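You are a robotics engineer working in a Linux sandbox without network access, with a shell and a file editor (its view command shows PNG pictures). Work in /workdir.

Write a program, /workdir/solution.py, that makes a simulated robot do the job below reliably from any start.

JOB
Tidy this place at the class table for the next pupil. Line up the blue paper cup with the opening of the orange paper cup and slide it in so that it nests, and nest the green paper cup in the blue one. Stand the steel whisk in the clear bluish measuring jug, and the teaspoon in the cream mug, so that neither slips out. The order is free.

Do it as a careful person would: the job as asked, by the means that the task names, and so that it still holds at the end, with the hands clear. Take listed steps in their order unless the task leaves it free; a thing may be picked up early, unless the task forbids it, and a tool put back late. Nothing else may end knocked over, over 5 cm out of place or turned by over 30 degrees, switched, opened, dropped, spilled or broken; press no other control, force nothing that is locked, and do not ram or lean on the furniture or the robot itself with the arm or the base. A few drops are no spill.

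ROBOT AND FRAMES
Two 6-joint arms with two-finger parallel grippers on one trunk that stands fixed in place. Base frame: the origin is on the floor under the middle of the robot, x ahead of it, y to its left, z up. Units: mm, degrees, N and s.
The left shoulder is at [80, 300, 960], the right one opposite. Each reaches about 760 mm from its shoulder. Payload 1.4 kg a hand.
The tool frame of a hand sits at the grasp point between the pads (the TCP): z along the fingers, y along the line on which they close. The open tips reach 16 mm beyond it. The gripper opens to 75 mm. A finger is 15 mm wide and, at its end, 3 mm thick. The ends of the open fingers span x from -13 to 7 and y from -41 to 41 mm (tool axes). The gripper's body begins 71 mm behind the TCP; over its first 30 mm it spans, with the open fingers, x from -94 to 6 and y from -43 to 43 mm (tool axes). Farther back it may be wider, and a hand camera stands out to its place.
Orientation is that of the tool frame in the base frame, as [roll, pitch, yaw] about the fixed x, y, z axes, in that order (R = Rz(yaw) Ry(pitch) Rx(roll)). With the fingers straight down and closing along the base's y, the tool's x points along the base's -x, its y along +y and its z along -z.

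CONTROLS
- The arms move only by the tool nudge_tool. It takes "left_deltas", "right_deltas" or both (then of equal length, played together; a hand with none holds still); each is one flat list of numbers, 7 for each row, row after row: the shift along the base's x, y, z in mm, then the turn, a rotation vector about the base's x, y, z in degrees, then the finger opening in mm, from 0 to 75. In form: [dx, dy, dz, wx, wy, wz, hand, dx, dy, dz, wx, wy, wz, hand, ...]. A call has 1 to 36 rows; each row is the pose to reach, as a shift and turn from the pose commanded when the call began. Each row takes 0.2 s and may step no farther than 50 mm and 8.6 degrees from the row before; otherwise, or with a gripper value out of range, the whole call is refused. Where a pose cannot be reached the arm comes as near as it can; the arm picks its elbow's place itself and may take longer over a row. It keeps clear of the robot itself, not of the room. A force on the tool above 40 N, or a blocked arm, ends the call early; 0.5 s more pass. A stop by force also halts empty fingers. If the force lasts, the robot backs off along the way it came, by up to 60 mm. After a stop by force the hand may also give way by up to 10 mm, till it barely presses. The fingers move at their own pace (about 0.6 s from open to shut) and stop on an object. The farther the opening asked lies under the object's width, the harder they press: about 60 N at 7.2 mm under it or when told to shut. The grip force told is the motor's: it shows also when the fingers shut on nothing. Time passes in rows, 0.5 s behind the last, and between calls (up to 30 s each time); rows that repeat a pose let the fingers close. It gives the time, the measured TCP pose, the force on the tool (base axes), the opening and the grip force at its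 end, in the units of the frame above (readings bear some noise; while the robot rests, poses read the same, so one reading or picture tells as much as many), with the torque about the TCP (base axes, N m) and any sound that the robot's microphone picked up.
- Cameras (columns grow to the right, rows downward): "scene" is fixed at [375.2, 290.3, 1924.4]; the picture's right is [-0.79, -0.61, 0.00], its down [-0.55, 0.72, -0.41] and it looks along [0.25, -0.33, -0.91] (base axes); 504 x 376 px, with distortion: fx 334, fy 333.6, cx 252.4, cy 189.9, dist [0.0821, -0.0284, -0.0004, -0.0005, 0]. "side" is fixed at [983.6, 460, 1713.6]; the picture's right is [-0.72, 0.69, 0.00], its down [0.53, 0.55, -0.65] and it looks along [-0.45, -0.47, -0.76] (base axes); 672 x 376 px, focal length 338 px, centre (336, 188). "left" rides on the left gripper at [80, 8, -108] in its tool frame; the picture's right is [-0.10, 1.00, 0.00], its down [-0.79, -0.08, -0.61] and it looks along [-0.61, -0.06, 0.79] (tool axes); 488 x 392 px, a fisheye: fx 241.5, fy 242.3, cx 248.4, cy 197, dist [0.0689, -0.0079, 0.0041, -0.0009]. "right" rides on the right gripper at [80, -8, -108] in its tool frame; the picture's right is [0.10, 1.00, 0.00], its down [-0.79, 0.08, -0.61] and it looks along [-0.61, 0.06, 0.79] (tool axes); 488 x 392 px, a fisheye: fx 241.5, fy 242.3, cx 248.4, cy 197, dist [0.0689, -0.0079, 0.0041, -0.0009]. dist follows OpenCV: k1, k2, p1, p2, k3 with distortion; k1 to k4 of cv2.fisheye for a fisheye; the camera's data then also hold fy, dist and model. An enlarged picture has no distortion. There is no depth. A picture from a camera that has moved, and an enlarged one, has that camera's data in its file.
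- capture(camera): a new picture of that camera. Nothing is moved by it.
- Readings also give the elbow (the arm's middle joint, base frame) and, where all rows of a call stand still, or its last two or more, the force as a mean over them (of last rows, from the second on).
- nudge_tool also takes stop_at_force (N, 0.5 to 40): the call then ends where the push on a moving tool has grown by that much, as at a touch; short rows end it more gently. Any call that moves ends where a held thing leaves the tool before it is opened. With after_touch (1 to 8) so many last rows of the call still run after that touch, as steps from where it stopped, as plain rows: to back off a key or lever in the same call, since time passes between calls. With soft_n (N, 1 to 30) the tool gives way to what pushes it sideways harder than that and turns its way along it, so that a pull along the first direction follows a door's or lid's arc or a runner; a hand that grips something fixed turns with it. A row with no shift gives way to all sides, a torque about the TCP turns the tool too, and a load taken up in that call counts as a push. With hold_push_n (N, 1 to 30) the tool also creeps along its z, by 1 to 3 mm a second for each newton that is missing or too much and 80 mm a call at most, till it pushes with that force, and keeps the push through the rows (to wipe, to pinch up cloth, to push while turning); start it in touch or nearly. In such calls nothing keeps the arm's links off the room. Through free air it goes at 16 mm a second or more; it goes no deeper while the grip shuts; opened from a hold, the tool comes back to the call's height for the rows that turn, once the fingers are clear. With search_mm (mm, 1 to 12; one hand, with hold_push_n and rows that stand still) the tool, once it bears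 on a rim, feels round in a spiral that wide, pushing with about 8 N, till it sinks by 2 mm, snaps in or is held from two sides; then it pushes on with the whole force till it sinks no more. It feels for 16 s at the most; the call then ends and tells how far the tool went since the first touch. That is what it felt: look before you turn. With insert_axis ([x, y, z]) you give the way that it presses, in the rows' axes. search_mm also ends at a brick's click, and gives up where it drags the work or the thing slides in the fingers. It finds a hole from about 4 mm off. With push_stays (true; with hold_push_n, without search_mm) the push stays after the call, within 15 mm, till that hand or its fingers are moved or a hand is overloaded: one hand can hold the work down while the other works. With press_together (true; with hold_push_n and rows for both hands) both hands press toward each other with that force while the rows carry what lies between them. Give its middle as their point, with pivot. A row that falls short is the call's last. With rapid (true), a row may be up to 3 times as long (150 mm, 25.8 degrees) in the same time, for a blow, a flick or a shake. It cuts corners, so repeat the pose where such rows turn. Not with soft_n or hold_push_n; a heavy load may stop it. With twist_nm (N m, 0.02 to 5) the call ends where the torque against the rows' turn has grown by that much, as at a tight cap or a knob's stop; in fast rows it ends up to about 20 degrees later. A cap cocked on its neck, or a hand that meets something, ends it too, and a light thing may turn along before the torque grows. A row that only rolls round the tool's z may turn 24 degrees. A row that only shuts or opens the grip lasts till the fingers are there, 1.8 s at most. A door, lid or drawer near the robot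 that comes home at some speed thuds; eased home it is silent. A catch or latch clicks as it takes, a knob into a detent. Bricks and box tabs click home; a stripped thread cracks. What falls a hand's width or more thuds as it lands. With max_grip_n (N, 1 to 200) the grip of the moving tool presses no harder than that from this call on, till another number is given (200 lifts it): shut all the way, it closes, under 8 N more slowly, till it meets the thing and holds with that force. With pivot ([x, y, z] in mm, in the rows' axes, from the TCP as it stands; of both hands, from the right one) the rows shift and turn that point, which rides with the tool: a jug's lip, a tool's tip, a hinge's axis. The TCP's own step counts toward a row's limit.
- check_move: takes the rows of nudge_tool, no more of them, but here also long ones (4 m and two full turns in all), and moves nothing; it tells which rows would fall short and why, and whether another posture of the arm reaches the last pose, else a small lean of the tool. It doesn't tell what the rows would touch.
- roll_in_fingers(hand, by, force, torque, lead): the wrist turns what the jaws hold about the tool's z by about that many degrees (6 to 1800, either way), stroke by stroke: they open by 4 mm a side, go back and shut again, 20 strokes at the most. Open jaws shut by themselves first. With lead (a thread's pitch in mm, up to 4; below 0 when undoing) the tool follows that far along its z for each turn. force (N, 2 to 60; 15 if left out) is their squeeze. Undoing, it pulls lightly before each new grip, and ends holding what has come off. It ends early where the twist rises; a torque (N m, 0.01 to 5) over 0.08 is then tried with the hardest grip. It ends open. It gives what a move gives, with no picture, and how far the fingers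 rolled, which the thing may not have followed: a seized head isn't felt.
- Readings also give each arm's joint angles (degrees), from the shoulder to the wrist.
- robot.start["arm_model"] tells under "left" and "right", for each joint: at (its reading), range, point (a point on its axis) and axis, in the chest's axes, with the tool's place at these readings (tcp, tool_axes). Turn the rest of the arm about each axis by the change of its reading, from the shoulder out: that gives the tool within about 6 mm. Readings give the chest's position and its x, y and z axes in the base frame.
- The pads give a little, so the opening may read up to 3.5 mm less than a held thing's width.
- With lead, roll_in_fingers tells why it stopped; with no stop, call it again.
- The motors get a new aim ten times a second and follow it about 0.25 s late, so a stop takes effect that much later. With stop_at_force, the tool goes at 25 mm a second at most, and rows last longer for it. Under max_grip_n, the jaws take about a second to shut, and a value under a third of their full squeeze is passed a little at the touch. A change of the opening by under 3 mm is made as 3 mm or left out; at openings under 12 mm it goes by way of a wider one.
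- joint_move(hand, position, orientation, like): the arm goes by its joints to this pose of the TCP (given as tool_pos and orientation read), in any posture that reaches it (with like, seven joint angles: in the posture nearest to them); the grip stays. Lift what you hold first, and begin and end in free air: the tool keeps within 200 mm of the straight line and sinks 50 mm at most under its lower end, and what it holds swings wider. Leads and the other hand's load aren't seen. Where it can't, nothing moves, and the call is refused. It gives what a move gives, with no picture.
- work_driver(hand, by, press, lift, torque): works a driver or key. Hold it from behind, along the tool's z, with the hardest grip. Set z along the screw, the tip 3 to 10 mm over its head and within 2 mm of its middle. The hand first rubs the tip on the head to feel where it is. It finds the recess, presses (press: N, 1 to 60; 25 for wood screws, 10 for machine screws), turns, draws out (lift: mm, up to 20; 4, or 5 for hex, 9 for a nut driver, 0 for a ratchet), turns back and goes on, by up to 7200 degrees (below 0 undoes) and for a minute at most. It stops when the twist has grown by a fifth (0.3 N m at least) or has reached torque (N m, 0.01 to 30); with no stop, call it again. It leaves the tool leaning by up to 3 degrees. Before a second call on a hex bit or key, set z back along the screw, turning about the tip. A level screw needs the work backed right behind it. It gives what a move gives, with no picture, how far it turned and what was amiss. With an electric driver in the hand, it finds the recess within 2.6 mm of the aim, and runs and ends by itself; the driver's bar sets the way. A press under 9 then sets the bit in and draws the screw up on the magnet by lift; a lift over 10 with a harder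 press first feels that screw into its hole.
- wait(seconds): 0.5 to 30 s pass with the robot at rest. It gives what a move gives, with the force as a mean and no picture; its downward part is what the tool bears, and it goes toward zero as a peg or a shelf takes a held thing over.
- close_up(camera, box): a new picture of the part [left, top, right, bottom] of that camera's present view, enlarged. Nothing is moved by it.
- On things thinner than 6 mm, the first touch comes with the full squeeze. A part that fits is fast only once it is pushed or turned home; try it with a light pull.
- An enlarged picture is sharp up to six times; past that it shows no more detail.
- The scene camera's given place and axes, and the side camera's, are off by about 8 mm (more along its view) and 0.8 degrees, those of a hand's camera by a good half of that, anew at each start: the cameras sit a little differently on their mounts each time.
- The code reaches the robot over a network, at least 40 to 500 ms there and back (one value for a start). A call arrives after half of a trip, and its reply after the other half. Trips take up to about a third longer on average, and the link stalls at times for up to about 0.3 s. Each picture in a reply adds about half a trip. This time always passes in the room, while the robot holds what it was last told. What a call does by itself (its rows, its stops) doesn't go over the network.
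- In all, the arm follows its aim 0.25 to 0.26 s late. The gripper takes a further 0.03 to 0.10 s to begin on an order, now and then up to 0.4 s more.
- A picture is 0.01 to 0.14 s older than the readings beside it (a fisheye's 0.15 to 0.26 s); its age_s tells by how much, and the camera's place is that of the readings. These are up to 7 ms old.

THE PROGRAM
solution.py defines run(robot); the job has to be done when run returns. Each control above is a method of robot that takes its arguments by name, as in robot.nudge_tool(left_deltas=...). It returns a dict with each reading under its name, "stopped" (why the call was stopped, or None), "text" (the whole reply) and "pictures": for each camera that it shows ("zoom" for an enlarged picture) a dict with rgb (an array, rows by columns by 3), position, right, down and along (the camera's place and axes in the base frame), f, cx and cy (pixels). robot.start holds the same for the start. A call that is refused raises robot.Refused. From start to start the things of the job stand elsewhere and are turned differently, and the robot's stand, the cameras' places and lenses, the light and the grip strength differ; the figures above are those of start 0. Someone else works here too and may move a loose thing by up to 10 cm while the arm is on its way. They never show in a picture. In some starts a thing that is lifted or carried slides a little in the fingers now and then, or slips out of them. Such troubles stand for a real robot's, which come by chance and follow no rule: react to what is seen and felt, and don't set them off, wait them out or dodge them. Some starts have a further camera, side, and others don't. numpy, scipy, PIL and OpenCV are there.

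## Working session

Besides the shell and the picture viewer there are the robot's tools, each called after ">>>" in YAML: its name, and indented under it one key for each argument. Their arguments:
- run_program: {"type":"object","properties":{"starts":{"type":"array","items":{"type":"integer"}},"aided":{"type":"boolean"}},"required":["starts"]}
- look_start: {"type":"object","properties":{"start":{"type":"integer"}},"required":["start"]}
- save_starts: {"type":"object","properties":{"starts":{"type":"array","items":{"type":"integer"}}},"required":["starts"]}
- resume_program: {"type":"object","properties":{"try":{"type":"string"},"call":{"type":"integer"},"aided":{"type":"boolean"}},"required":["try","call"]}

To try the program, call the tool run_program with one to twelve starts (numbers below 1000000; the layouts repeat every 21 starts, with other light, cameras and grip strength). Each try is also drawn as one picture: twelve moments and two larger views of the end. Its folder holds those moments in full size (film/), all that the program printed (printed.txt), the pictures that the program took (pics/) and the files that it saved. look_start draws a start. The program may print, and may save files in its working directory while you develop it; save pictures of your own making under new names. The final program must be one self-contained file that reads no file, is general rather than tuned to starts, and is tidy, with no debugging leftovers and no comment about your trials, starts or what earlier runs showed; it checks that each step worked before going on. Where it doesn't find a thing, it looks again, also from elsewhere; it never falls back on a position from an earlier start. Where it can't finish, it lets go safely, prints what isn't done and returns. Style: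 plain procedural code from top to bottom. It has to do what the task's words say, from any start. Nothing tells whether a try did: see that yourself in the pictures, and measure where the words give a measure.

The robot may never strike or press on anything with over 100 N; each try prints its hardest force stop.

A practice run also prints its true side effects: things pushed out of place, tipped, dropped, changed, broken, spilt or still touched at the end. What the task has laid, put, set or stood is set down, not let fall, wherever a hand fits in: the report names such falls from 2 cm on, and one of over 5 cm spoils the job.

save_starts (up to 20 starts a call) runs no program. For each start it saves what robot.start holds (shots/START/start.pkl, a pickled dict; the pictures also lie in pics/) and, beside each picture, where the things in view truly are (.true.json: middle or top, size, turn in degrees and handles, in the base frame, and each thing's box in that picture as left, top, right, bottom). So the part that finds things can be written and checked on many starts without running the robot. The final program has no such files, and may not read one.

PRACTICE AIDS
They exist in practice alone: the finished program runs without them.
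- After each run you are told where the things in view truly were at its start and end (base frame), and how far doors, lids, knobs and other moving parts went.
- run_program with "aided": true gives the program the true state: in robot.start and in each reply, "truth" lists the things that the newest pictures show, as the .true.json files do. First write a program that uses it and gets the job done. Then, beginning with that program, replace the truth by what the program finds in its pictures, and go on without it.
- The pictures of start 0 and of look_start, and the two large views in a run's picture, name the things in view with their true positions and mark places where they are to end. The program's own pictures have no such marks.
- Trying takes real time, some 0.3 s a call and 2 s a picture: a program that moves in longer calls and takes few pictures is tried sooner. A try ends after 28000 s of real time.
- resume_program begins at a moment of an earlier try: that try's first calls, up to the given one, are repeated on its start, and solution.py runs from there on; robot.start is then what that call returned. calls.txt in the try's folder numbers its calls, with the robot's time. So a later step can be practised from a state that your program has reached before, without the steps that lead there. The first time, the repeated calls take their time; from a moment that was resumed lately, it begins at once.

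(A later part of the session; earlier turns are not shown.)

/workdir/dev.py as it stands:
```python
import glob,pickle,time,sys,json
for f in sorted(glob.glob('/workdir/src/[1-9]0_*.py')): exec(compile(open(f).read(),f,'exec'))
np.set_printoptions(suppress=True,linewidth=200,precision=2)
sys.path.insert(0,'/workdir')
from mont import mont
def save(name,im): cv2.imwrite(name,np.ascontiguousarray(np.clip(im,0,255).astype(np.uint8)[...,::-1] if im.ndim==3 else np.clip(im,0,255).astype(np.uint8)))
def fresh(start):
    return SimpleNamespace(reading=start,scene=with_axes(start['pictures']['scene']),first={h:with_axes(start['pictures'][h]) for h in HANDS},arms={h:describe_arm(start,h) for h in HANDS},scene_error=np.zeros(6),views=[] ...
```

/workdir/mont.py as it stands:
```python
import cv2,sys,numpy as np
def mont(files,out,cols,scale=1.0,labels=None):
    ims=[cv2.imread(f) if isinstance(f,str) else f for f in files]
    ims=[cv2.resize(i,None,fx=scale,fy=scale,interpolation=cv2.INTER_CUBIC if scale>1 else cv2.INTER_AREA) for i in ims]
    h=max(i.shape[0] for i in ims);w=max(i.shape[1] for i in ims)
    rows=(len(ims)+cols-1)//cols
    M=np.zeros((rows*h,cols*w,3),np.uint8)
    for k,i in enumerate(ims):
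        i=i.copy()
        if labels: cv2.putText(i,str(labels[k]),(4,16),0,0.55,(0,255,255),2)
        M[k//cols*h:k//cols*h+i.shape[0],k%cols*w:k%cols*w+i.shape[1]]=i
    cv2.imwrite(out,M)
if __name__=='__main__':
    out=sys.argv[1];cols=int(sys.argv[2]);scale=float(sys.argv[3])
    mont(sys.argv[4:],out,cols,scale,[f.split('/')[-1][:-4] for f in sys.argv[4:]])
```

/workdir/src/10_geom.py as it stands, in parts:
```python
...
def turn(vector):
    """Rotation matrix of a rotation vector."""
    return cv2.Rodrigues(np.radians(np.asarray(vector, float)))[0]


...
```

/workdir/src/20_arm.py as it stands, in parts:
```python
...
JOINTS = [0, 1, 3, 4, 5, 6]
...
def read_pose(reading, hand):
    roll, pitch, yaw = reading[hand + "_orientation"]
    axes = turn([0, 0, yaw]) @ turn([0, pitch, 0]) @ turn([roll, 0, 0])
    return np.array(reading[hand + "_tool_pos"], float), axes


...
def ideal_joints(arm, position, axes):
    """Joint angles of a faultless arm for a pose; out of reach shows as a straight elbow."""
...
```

View /workdir/v/a.png

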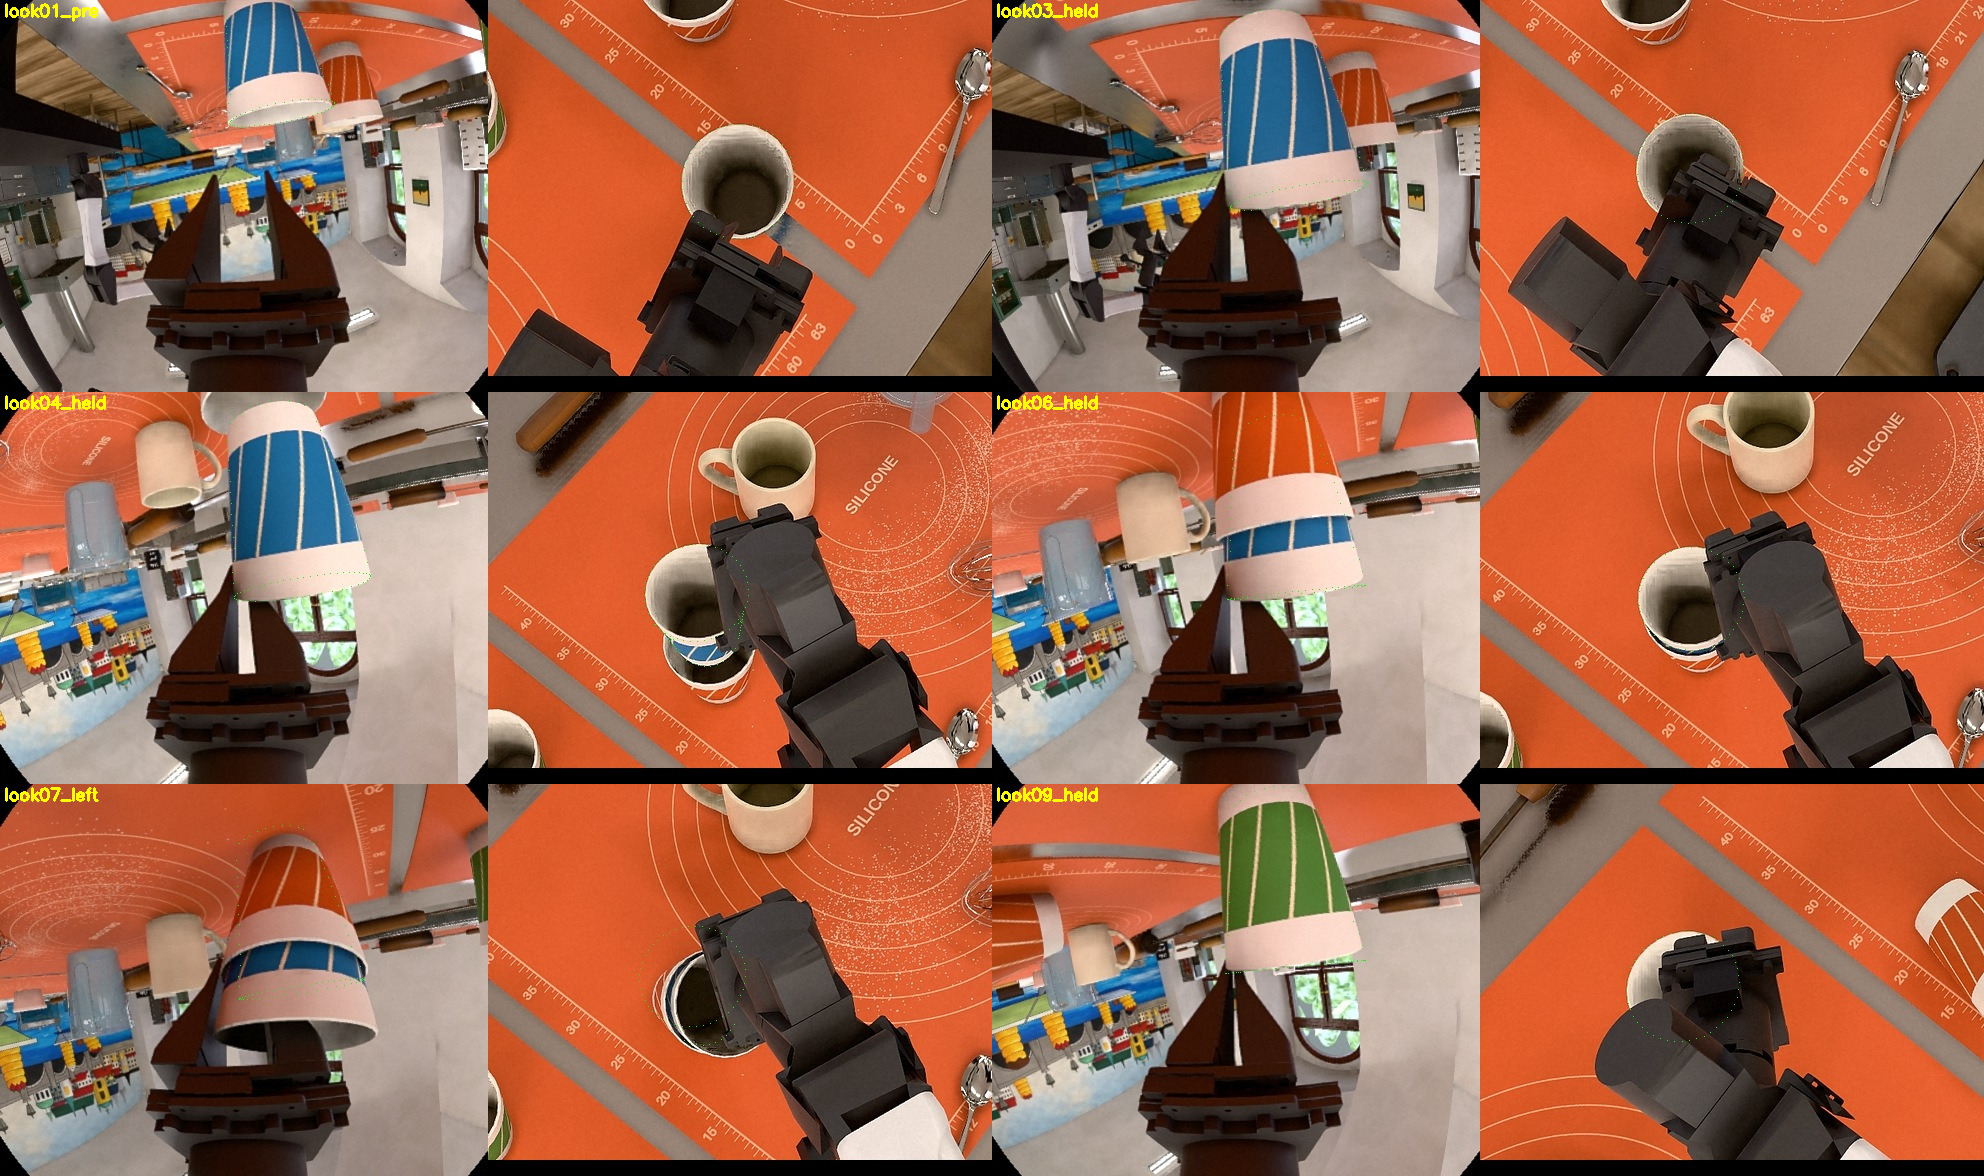

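```bash
cd /workdir && cat > lc.py <<'EOF'
import pickle,sys,numpy as np
np.set_printoptions(suppress=True,linewidth=200,precision=1)
C=pickle.load(open(f'runs/{sys.argv[1]}/calls.pkl','rb')); a,b=int(sys.argv[2]),int(sys.argv[3]); h=sys.argv[4] if len(sys.argv)>4 else 'left'; want=sys.argv[5] if len(sys.argv)>5 else 'cup'
last=None
for i,(n,kw,r) in enumerate(C):
    p=np.array(r[h+'_tool_pos']) if h+'_tool_pos' in r else None
    if a<=i<=b:
        if p is not None:
            d=kw.get(h+'_deltas'); 
            print(i,n[:5],f"t{r['time_s']:.1f}",len(d)//7 if d else '',np.array(d[-7:]) if d else '','got',p-last,'F',np.array(r[h+'_ft_force']),r[h+'_grip_width'],r[h+'_gripper_force'],r['stopped'] or '', [l for l in r['text'].split('\n') if 'sound' in l or 'heard' in l] or '')
        elif n=='close_up' and r.get('truth'): print(i,[(t['centre'],t['tilt']) for t in r['truth'] if want in t['name']])
    if p is not None: last=p
EOF
python3 lc.py 008_start0 7 21; python3 lc.py 008_start0 33 48; python3 lc.py 008_start0 57 70
```

```text
7 [([519.0, 199.0, 902.0], 0), ([650.0, 98.0, 902.0], 0), ([732.0, 290.0, 902.0], 0)]
8 nudge t122.3 5 [  9.  -44.1 -27.8   0.1  -0.3   0.5  30. ] got [ 10.4 -46.9 -28.7] F [3.4 0.7 0.7] 30.3 0.0  
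9 nudge t123.2 1 [-1.4  2.8  0.9  1.  -0.5  0.4 30. ] got [-1.5  1.8  1.8] F [8.9 3.2 1. ] 30.3 0.1  
10 nudge t124.2 1 [ 0.1  1.  -0.9  0.   0.2  0.  30. ] got [0.  0.5 0.2] F [2.3 0.5 1.1] 30.3 0.1  
11 nudge t125.1 1 [ 0.1  0.5 -1.1  0.   0.2 -0.1 30. ] got [-0.6  0.2 -0.9] F [-1.4  0.1 -1.2] 30.3 0.1  
12 nudge t126.5 3 [  0.7   0.2 -25.4  -0.3   0.1  -0.1  30. ] got [  1.5   1.4 -17. ] F [-3.9 -1.1  0.2] 30.3 0.0  
13 nudge t127.4 1 [-0.8 -1.2 -8.4 -0.2  0.8 -0.3 30. ] got [ -0.9  -0.7 -10.5] F [-2.9 -0.6  0.8] 30.3 0.0  
14 nudge t128.3 1 [ 0.1 -0.5  2.1 -0.2 -0.2  0.1 30. ] got [ 0.  -0.8 -0.5] F [-0.4 -0.3  0.4] 30.3 0.0  
15 nudge t129.5 1 [ 0.1  0.3  2.6 -0.2 -0.1  0.1 30. ] got [-0.4  1.5  0.1] F [6.3 0.7 0. ] 30.3 0.0  
16 nudge t130.4 1 [ 0.5 -1.2  2.5 -0.2 -0.3 -0.  30. ] got [-0.3 -1.   0. ] F [-1.2 -0.7 -2.7] 30.3 0.1  
17 nudge t133.3 3 [0. 0. 0. 0. 0. 0. 0.] got [-0.8 -0.3 -0.1] F [ 0.2 -0.5 -0.5] 7.8 7.5  
18 wait t134.6   got [0.  0.  0.1] F [ 0.5  0.  -0.4] 7.8 7.2  
20 [([517.0, 198.0, 902.0], 1), ([650.0, 98.0, 902.0], 0), ([732.0, 290.0, 902.0], 0)]
21 nudge t137.5 4 [ 1.6  0.2 27.7  0.2 -0.6  0.1  0. ] got [ 3.  -0.8 22.6] F [ 0.4  0.1 -2.3] 6.9 43.1  
33 nudge t151.7 4 [  0.1  -0.1 -31.5  -0.1  -0.1   0.    0. ] got [  1.   -1.8 -44.2] F [ 8.5 -2.9  2.1] 6.9 43.3  
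34 nudge t152.7 1 [-0.9  1.7 12.7 -0.6 -1.4  0.   0. ] got [-1.1  1.  14.2] F [ 3.5 -1.   0.4] 6.9 43.3  
35 nudge t154.4 5 [  0.4   0.3 -35.1   0.3   0.2  -0.1   0. ] got [  1.4   0.8 -34.8] F [ 5.7 -2.3  1.4] 6.9 43.8  
36 nudge t156.2 5 [ -0.9  -0.9 -34.1   0.3   0.3  -0.2   0. ] got [  1.7  -2.8 -18.4] F [ 5.3 -1.7  2.6] 6.9 43.2  
37 nudge t157.3 2 [ -2.6   1.9 -15.7   1.    2.   -0.1   0. ] got [ 0.   1.5 -2.2] F [ 2.2 -1.6  5. ] 6.9 43.6  
38 nudge t158.2 1 [ -2.6   0.4 -13.5   0.6   1.8   0.2   0. ] got [-0.2 -0.4 -0.5] F [ 0.1 -0.1  4.8] 6.9 43.1  
39 nudge t159.2 1 [ -2.4   0.8 -13.    0.5   1.8   0.2   0. ] got [ 1.6 -1.1 -1.1] F [-1.   0.2  5.4] 6.9 43.1  
40 nudge t160.3 1 [ -4.    1.9 -11.9   0.4   1.6  -0.    0. ] got [ 1.8  1.2 -0.8] F [ 0.  -1.2  7. ] 6.9 43.2  
41 wait t161.6   got [-0.3 -0.6  0.1] F [-2.2  0.7  7.3] 6.9 43.3  
43 [([658.0, 96.0, 935.0], 3), ([660.0, 96.0, 901.0], 3), ([732.0, 290.0, 902.0], 0)]
44 nudge t163.9 3 [ 0.   0.   0.   0.   0.   0.  22.9] got [-11.8   4.4 -40.2] F [-2.4  0.4  1.9] 23.1 0.1  
45 nudge t165.5 4 [-0.2  0.4 35.1  0.   0.   0.  22.9] got [-6.8  3.1 10.6] F [-2.4  0.3 -2.5] 23.1 0.1  
46 wait t166.7   got [ 0.1 -0.1  0. ] F [-1.7  0.8 -1.1] 23.1 0.1  
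48 [([632.0, 101.0, 938.0], 28), ([648.0, 100.0, 909.0], 27), ([732.0, 290.0, 902.0], 0)]
57 nudge t183.5 5 [ 31.3 -29.9 -30.7  -0.2   0.4   0.2  30. ] got [ 29.  -32.  -31.6] F [2.5 1.6 1.6] 30.0 0.0  
58 nudge t184.4 1 [ 2.3  2.1  0.9 -0.1  0.2  0.7 30. ] got [3.2 1.2 1.7] F [5.6 1.2 1.1] 30.0 0.0  
59 nudge t185.4 1 [-0.9  0.9 -0.8 -0.   0.2  0.2 30. ] got [ 0.2  1.6 -0.3] F [-5.4 -0.4 -0.9] 30.0 0.1  
60 nudge t186.3 1 [-1.1 -0.7 -0.5  0.   0.3  0.2 30. ] got [-0.7 -1.7 -0.2] F [-2.8 -0.2 -0.2] 30.0 0.0  
61 nudge t187.7 3 [ -0.2   1.  -25.3   0.1   0.    0.1  30. ] got [ -0.4   0.3 -29.7] F [7.7 1.4 1.5] 30.0 0.1  
62 nudge t188.6 1 [ 0.2  0.7  4.4  0.1 -0.8 -0.1 30. ] got [ 0.7  2.4 -3.9] F [-4.3 -0.6 -0.4] 30.0 0.1  
63 nudge t189.5 1 [-0.5 -1.7  8.3 -0.1 -0.5 -0.4 30. ] got [-1.9 -1.7  0.6] F [-1.4 -0.3 -2.2] 30.0 0.0  
64 nudge t190.5 1 [ 1.4 -0.   7.7  0.  -1.  -0.2 30. ] got [1.5 0.4 6.4] F [-0.2 -0.1 -1.4] 30.0 0.1  
65 nudge t191.4 1 [-0.1 -0.4  1.3 -0.1 -0.1  0.  30. ] got [ 0.8 -0.7  2.8] F [-1.3 -0.7 -2.5] 30.0 0.0  
66 nudge t194.4 3 [0. 0. 0. 0. 0. 0. 0.] got [1.6 0.2 7.1] F [5.6 0.3 1.7] 2.1 13.1  
67 wait t195.6   got [0. 0. 0.] F [7.  0.5 0.3] 2.1 12.4  
69 [([556.0, 121.0, 888.0], 84), ([590.0, 116.0, 884.0], 84), ([736.0, 290.0, 902.0], 1)]
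70 nudge t197.5 2 [-2.7  0.1 16.4  0.   1.2  0.   0. ] got [-4.7 -0.3 15.5] F [ 5.6 -0.4 -0.4] 2.1 12.5  
```

```bash
cd /workdir && cat > lag.py <<'EOF'
exec(open('dev.py').read())
C0=pickle.load(open('runs/006_start0/calls.pkl','rb')); C1=pickle.load(open('runs/008_start0/calls.pkl','rb'))
s=fresh(C0[0][2]); arm=s.arms['left']; cmd=read_pose(C0[0][2],'left'); qc0=ideal_joints(arm,*cmd)
for tag,C in (('a',C0),('b',C1)):
  for i,(n,kw,r) in enumerate(C):
    d=kw.get('left_deltas')
    if d: cmd=(cmd[0]+d[-7:-4],turn(d[-4:-1])@cmd[1])
    if d or (n=='wait' and (tag=='b' or i<32)):
        m=read_pose(r,'left'); qc=ideal_joints(arm,*cmd); qm=np.array(r['left_joint angles'])[JOINTS]
        print(tag,i,n[0],'dq',(qc-qc0).round(1),'lag',(qc-qm).round(1),'xyz',(cmd[0]-m[0]).round(0)); qc0=qc
EOF
OMP_NUM_THREADS=1 python3 lag.py
```

```text
a 1 n dq [-61.7 -38.9 -11.4  11.4   0.1   0.3] lag [ 0.4 -0.4  0.2 -0.3 -0.2  0.4] xyz [ 2. -1.  1.]
a 12 n dq [ 80.6  32.7 -25.    4.8  -1.   -1.2] lag [ 0.3  0.8 -0.9  0.4  0.2  0.1] xyz [ 1. -3. -1.]
a 13 w dq [0. 0. 0. 0. 0. 0.] lag [ 0.3  0.8 -0.9  0.3  0.2  0.1] xyz [ 1. -3. -1.]
a 15 n dq [ -1.6  -8.   19.8 -13.9   6.  -73.4] lag [-0.1 -0.8  0.5 -0.4  0.3 -0.3] xyz [-1.  2.  4.]
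a 16 w dq [0. 0. 0. 0. 0. 0.] lag [-0.1 -0.8  0.5 -0.4  0.2 -0.4] xyz [-1.  2.  4.]
a 18 n dq [  3.3  19.7  -6.  -46.8  10.8  -4.4] lag [ 0.2  0.7 -0.3 -0.9  0.3 -0.3] xyz [ 3. -2. -1.]
a 19 w dq [0. 0. 0. 0. 0. 0.] lag [ 0.2  0.8 -0.3 -0.9  0.4 -0.3] xyz [ 3. -2. -1.]
a 21 n dq [ -1.6  11.3 -35.2  38.  -10.7  81.5] lag [-0.3  0.5  0.1 -0.2 -0.2  0.3] xyz [ 2.  2. -5.]
a 22 w dq [0. 0. 0. 0. 0. 0.] lag [-0.2  0.5  0.2 -0.2 -0.1  0.3] xyz [ 2.  1. -4.]
a 24 n dq [ 13.9 -27.9  46.6 -15.8   1.9  83.8] lag [ 0.3 -0.2 -0.3  0.1  0.4  0.6] xyz [-1. -2.  5.]
a 25 w dq [0. 0. 0. 0. 0. 0.] lag [ 0.3 -0.3 -0.3  0.1  0.4  0.5] xyz [-0. -2.  5.]
a 27 n dq [  -5.2   -2.5   -9.6   23.8  -29.1 -101.1] lag [-0.3 -0.3 -0.7  0.7 -0.8 -0.6] xyz [-1.  2.  6.]
a 28 w dq [0. 0. 0. 0. 0. 0.] lag [-0.3 -0.3 -0.5  0.4 -0.7 -0.4] xyz [-1.  1.  5.]
a 30 n dq [-89.9 -25.1   8.3  10.2  21.4  14. ] lag [ 0.1 -0.3  0.9 -0.6  0.3  0.4] xyz [-1.  0. -2.]
b 1 w dq [0. 0. 0. 0. 0. 0.] lag [ 0.2 -0.3  1.1 -0.6  0.2  0.4] xyz [ 0. -0. -3.]
b 2 n dq [ 50.8  32.6   1.7  -5.9 -52.4 -77.1] lag [ 0.4  0.7 -0.3  0.1 -0.5  0.2] xyz [ 0. -4. -3.]
b 3 n dq [ 4.3  2.7  0.1 -0.5 -4.4 -6.4] lag [ 0.5  0.   0.1 -0.4 -0.7  0.2] xyz [ 0. -5.  1.]
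b 4 n dq [ 0.4  0.  -0.6  0.5 -0.9 -0.4] lag [ 0.4  0.  -0.4  0.1 -0.6  0. ] xyz [ 0. -4.  3.]
b 5 w dq [0. 0. 0. 0. 0. 0.] lag [ 0.4  0.  -0.4  0.1 -0.6  0.1] xyz [ 0. -4.  3.]
b 8 n dq [  6.6  -1.5   9.2 -18.8   1.9  12.7] lag [ 0.3 -0.9  0.5 -0.6  0.5  0.3] xyz [-1. -1.  4.]
b 9 n dq [-0.1 -0.9  0.7 -0.3  1.  -0. ] lag [ 0.2 -0.7  0.2 -0.2  0.5  0.1] xyz [-1. -0.  3.]
b 10 n dq [-0.1  0.3 -0.2  0.3 -0.  -0.2] lag [ 0.2 -0.4 -0.1  0.3  0.5 -0. ] xyz [-1.  0.  2.]
b 11 n dq [-0.1  0.3 -0.3  0.4 -0.  -0.2] lag [-0.  -0.1 -0.2  0.4  0.2 -0.2] xyz [-0.  0.  2.]
b 12 n dq [-0.1  1.5  3.9 -5.1 -0.3 -0.2] lag [ 0.   0.9  0.2  0.1 -0.2 -0.4] xyz [-1. -1. -7.]
b 13 n dq [ 0.1  1.1  0.4 -0.4 -0.3 -0.2] lag [ 0.1  0.7  0.2 -0.2 -0.2 -0.1] xyz [-1. -1. -4.]
b 14 n dq [ 0.  -0.3  0.1 -0.2 -0.1  0.3] lag [ 0.   0.3  0.1 -0.1 -0.4  0.1] xyz [-1. -1. -2.]
b 15 n dq [-0.1 -0.3 -0.1  0.1 -0.2  0.2] lag [ 0.1  0.1  0.  -0.1 -0.5  0.2] xyz [-0. -2.  1.]
b 16 n dq [ 0.1 -0.3 -0.1 -0.2 -0.1  0.3] lag [ 0.1 -0.2 -0.  -0.3 -0.6  0.4] xyz [ 1. -2.  3.]
b 17 n dq [0. 0. 0. 0. 0. 0.] lag [ 0.2 -0.2 -0.2 -0.3 -0.3  0.3] xyz [ 1. -2.  3.]
b 18 w dq [0. 0. 0. 0. 0. 0.] lag [ 0.2 -0.2 -0.2 -0.3 -0.3  0.3] xyz [ 1. -2.  3.]
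b 21 n dq [ 0.  -1.4 -4.4  5.1  0.2  0.1] lag [ 0.1 -1.1 -0.  -0.3 -0.1  0.6] xyz [-0. -1.  8.]
b 22 w dq [0. 0. 0. 0. 0. 0.] lag [ 0.1 -1.1 -0.  -0.3 -0.1  0.6] xyz [-0. -1.  8.]
b 25 n dq [ 23.3   6.3 -51.4  -5.4  55.2  62. ] lag [-0.2 -0.7  2.1 -1.2 -0.   0.1] xyz [ 1.  2. -4.]
b 26 n dq [-0.4 13.5  7.1 -8.1 -0.8  0.5] lag [-0.4  0.7  0.7 -0.9 -0.4  0.1] xyz [ 4.  2. -9.]
b 27 n dq [-0.2  0.8 -0.2 -0.2 -0.4 -0. ] lag [-0.4  0.8  0.2 -0.8 -0.3  0.1] xyz [ 4.  1. -8.]
b 28 w dq [0. 0. 0. 0. 0. 0.] lag [-0.3  0.8  0.2 -0.7 -0.3  0.1] xyz [ 4.  1. -8.]
b 31 n dq [ 0.6 -0.1 -0.  -0.8  3.6  3.6] lag [ 0.2  0.6 -0.  -0.6  0.2  0.4] xyz [ 2. -3. -5.]
b 32 n dq [ 0.5 -0.3  0.   0.   0.6  0.4] lag [ 0.1  0.4  0.  -0.4  0.2  0.5] xyz [ 1. -2. -3.]
b 33 n dq [-0.  -2.2 11.1 -9.1 -0.   0. ] lag [-0.  -1.1  0.7 -1.3  0.1  0.4] xyz [ 0. -0. 10.]
b 34 n dq [-0.1 -1.5  0.8 -0.9 -0.1 -0. ] lag [-0.  -0.7  0.4 -0.9  0.   0.2] xyz [1. 0. 9.]
b 35 n dq [-0.  -0.2  8.1 -7.6 -0.1 -0.2] lag [ 0.  -0.7  0.1 -0.3 -0.  -0.1] xyz [-0. -0.  8.]
b 36 n dq [ 0.1  0.8  6.1 -6.5 -0.  -0.2] lag [-0.1  0.1  0.7  0.4 -0.1 -0.3] xyz [-3.  2. -8.]
b 37 n dq [-0.1  1.1  0.2  0.9 -0.1 -0.2] lag [-0.   1.1  0.7  1.4 -0.1  0. ] xyz [ -6.   2. -21.]
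b 38 n dq [ 0.1  1.1 -0.1  1.   0.1  0.3] lag [0.  2.1 0.7 2.2 0.  0.3] xyz [ -8.   3. -34.]
b 39 n dq [ 0.   1.1 -0.1  0.9  0.   0.3] lag [-0.1  2.6  1.3  2.7 -0.3  0.5] xyz [-12.   5. -46.]
b 40 n dq [-0.1  0.5  0.7  0.4 -0.3  0.2] lag [ 0.   3.1  1.8  3.7 -0.4  0.6] xyz [-18.   6. -57.]
b 41 w dq [0. 0. 0. 0. 0. 0.] lag [-0.1  3.1  1.8  3.7 -0.4  0.7] xyz [-18.   6. -57.]
b 44 n dq [0. 0. 0. 0. 0. 0.] lag [-0.1  1.   0.5  1.  -0.3  0.4] xyz [ -6.   2. -17.]
b 45 n dq [-0.  -1.5 -5.6  7.1 -0.  -0. ] lag [-0.  -0.4 -0.5  0.2 -0.2  0.3] xyz [ 1. -1.  7.]
b 46 w dq [0. 0. 0. 0. 0. 0.] lag [-0.  -0.4 -0.5  0.2 -0.2  0.3] xyz [ 1. -1.  7.]
b 49 n dq [ -0.  -15.4   3.9  11.7  -0.   -0. ] lag [ 0.  -0.4 -0.2  1.  -0.1  0.3] xyz [-4.  0.  4.]
b 50 n dq [-84.6 -37.    8.   42.1  -2.2   4.6] lag [-0.7 -0.5  0.8 -0.2 -0.7 -0.2] xyz [-2. -1. -1.]
b 51 n dq [-1.5 -0.7  0.2  0.7 -0.   0.1] lag [-0.7 -0.3  0.8 -0.  -0.9 -0.3] xyz [-2. -1. -3.]
b 52 n dq [ 57.4  57.3 -27.  -42.3 -32.9 -29.9] lag [ 0.3  0.7  0.  -0.9 -0.3 -0.2] xyz [ 3. -3. -4.]
b 53 n dq [ 0.3  0.8 -0.6 -1.1 -0.3 -0.2] lag [ 0.4  0.5  0.6 -0.8 -0.1 -0.2] xyz [ 1. -4. -6.]
b 54 w dq [0. 0. 0. 0. 0. 0.] lag [ 0.3  0.4  0.5 -0.5 -0.1 -0.2] xyz [ 0. -3. -6.]
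b 57 n dq [  3.4  10.2 -11.4   0.    2.8   2.8] lag [ 0.1  1.5 -1.7  0.5  0.2  0.3] xyz [ 3. -1. -5.]
b 58 n dq [-0.1  1.1 -2.3  1.2  0.4  0.5] lag [ 0.1  1.3 -1.4  0.5  0.3  0.4] xyz [ 2. -0. -6.]
b 59 n dq [-0.1 -0.3  0.6 -0.2  0.   0.1] lag [ 0.1  0.9 -0.7  0.3  0.4  0.6] xyz [ 1. -1. -6.]
b 60 n dq [ 0.1 -0.3  0.5 -0.   0.2  0.2] lag [ 0.1  0.6 -0.2  0.2  0.5  0.4] xyz [ 0.  0. -6.]
b 61 n dq [-0.1 -0.8  7.3 -6.4  0.1 -0.1] lag [ 0.1 -0.   0.5 -0.6  0.4  0.3] xyz [ 0.  1. -2.]
b 62 n dq [-0.1 -0.8  0.9 -0.9 -0.1 -0.2] lag [ 0.1 -0.5  0.   0.1  0.2  0.1] xyz [ 0. -1.  6.]
b 63 n dq [ 0.1 -0.6 -0.5  0.6 -0.3 -0.1] lag [ 0.1 -1.1 -0.1 -0.3 -0.   0. ] xyz [ 1. -1. 14.]
b 64 n dq [-0.  -0.4 -0.3 -0.2 -0.2 -0.1] lag [ 0.  -1.1 -0.3 -0.2 -0.   0.1] xyz [ 1. -1. 15.]
b 65 n dq [ 0.  -0.1  0.  -0.  -0.   0.1] lag [ 0.1 -1.2  0.1 -0.5 -0.1  0.1] xyz [ 1. -1. 14.]
b 66 n dq [0. 0. 0. 0. 0. 0.] lag [ 0.1 -0.7  0.2  0.  -0.1  0.1] xyz [-1. -1.  7.]
b 67 w dq [0. 0. 0. 0. 0. 0.] lag [ 0.1 -0.7  0.2  0.  -0.1  0.1] xyz [-1. -1.  7.]
b 70 n dq [ 0.   1.  -6.4  6.5  0.1 -0. ] lag [ 0.1  0.3 -2.1  1.4 -0.1  0. ] xyz [ 1. -1.  7.]
b 71 w dq [0. 0. 0. 0. 0. 0.] lag [ 0.1  0.3 -2.1  1.4 -0.1 -0.1] xyz [ 1. -1.  8.]
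```

```bash
cd /workdir && cat > lag.py <<'EOF'
exec(open('dev.py').read())
for run in sorted(glob.glob('runs/006_start*')):
  C=pickle.load(open(run+'/calls.pkl','rb')); s=fresh(C[0][2])
  for h,arm in s.arms.items():
    rec=[]; cmd=(np.zeros(3),np.eye(3)); m0=read_pose(C[0][2],h); prev=m0
    for i,(n,kw,r) in enumerate(C):
        d=kw.get(h+'_deltas')
        if d:
            c2=(cmd[0]+d[-28:-25],turn(d[-25:-22])@cmd[1]) if len(d)>=28 else cmd
            cmd=(cmd[0]+d[-7:-4],turn(d[-4:-1])@cmd[1])
        if n=='wait' and C[i-1][1].get(h+'_deltas'): rec.append((cmd,c2,read_pose(r,h)))
    def res(x):
        out=[]
        for cmd,c2,m in rec:
            f=lambda c:ideal_joints(arm,m0[0]+x[:3]+c[0],c[1]@turn(x[3:6])@m0[1])
            out.append(f(cmd)-ideal_joints(arm,*m)-x[6:]*np.tanh((f(cmd)-f(c2))/1.0))
        return np.r_[np.ravel(out),x[:3]/100,x[3:6]/10]
    r=least_squares(res,np.zeros(12)); print(run[-7:],h[0],(m0[0]+r.x[:3]).round(0),'band',r.x[6:],'rms',r.fun[:-6].reshape(-1,6).std(0))
EOF
OMP_NUM_THREADS=1 python3 lag.py
```

```text
_start0 l [397. 301. 884.] band [0.3  0.74 0.5  0.51 0.6  0.3 ] rms [0.1  0.11 0.22 0.21 0.2  0.15]
_start0 r [ 307. -300.  885.] band [0.22 0.8  0.43 0.53 0.42 0.36] rms [0.12 0.16 0.16 0.23 0.11 0.1 ]
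start10 l [397. 300. 886.] band [0.16 0.78 0.6  0.38 0.29 0.27] rms [0.11 0.22 0.21 0.11 0.14 0.08]
start10 r [ 398. -301.  884.] band [0.26 0.76 0.61 0.61 0.35 0.2 ] rms [0.1  0.21 0.25 0.24 0.21 0.1 ]
start15 l [277. 579. 886.] band [0.05 0.79 0.57 0.5  0.27 0.24] rms [0.12 0.14 0.16 0.12 0.11 0.06]
start15 r [ 306. -301.  885.] band [0.27 0.77 0.3  0.38 0.4  0.27] rms [0.06 0.15 0.25 0.33 0.15 0.14]
start19 l [496. 304. 884.] band [0.3  0.62 0.35 0.51 0.27 0.37] rms [0.06 0.14 0.11 0.2  0.15 0.1 ]
start19 r [ 397. -302.  885.] band [0.34 0.66 0.45 0.46 0.49 0.36] rms [0.08 0.14 0.27 0.23 0.2  0.05]
_start3 l [496. 301. 884.] band [0.28 0.49 0.32 0.51 0.44 0.26] rms [0.09 0.12 0.22 0.13 0.18 0.07]
_start3 r [ 397. -303.  884.] band [0.16 0.47 0.29 0.41 0.41 0.36] rms [0.13 0.19 0.51 0.34 0.23 0.13]
_start5 l [398. 300. 886.] band [0.14 0.73 0.53 0.44 0.29 0.31] rms [0.05 0.14 0.16 0.13 0.12 0.13]
_start5 r [ 306. -303.  884.] band [0.15 1.09 1.02 0.83 0.32 0.4 ] rms [0.08 0.49 1.09 0.63 0.27 0.08]
_start6 l [399. 305. 884.] band [0.09 0.92 0.75 0.65 0.25 0.27] rms [0.14 0.15 0.41 0.27 0.24 0.12]
_start6 r [ 397. -302.  884.] band [0.31 0.49 0.25 0.27 0.48 0.35] rms [0.08 0.12 0.33 0.34 0.13 0.15]
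_start8 l [497. 295. 886.] band [0.22 0.58 0.52 0.46 0.39 0.3 ] rms [0.05 0.17 0.2  0.11 0.11 0.21]
_start8 r [ 398. -301.  885.] band [0.09 0.8  0.59 0.43 0.38 0.27] rms [0.06 0.2  0.16 0.21 0.19 0.21]
```

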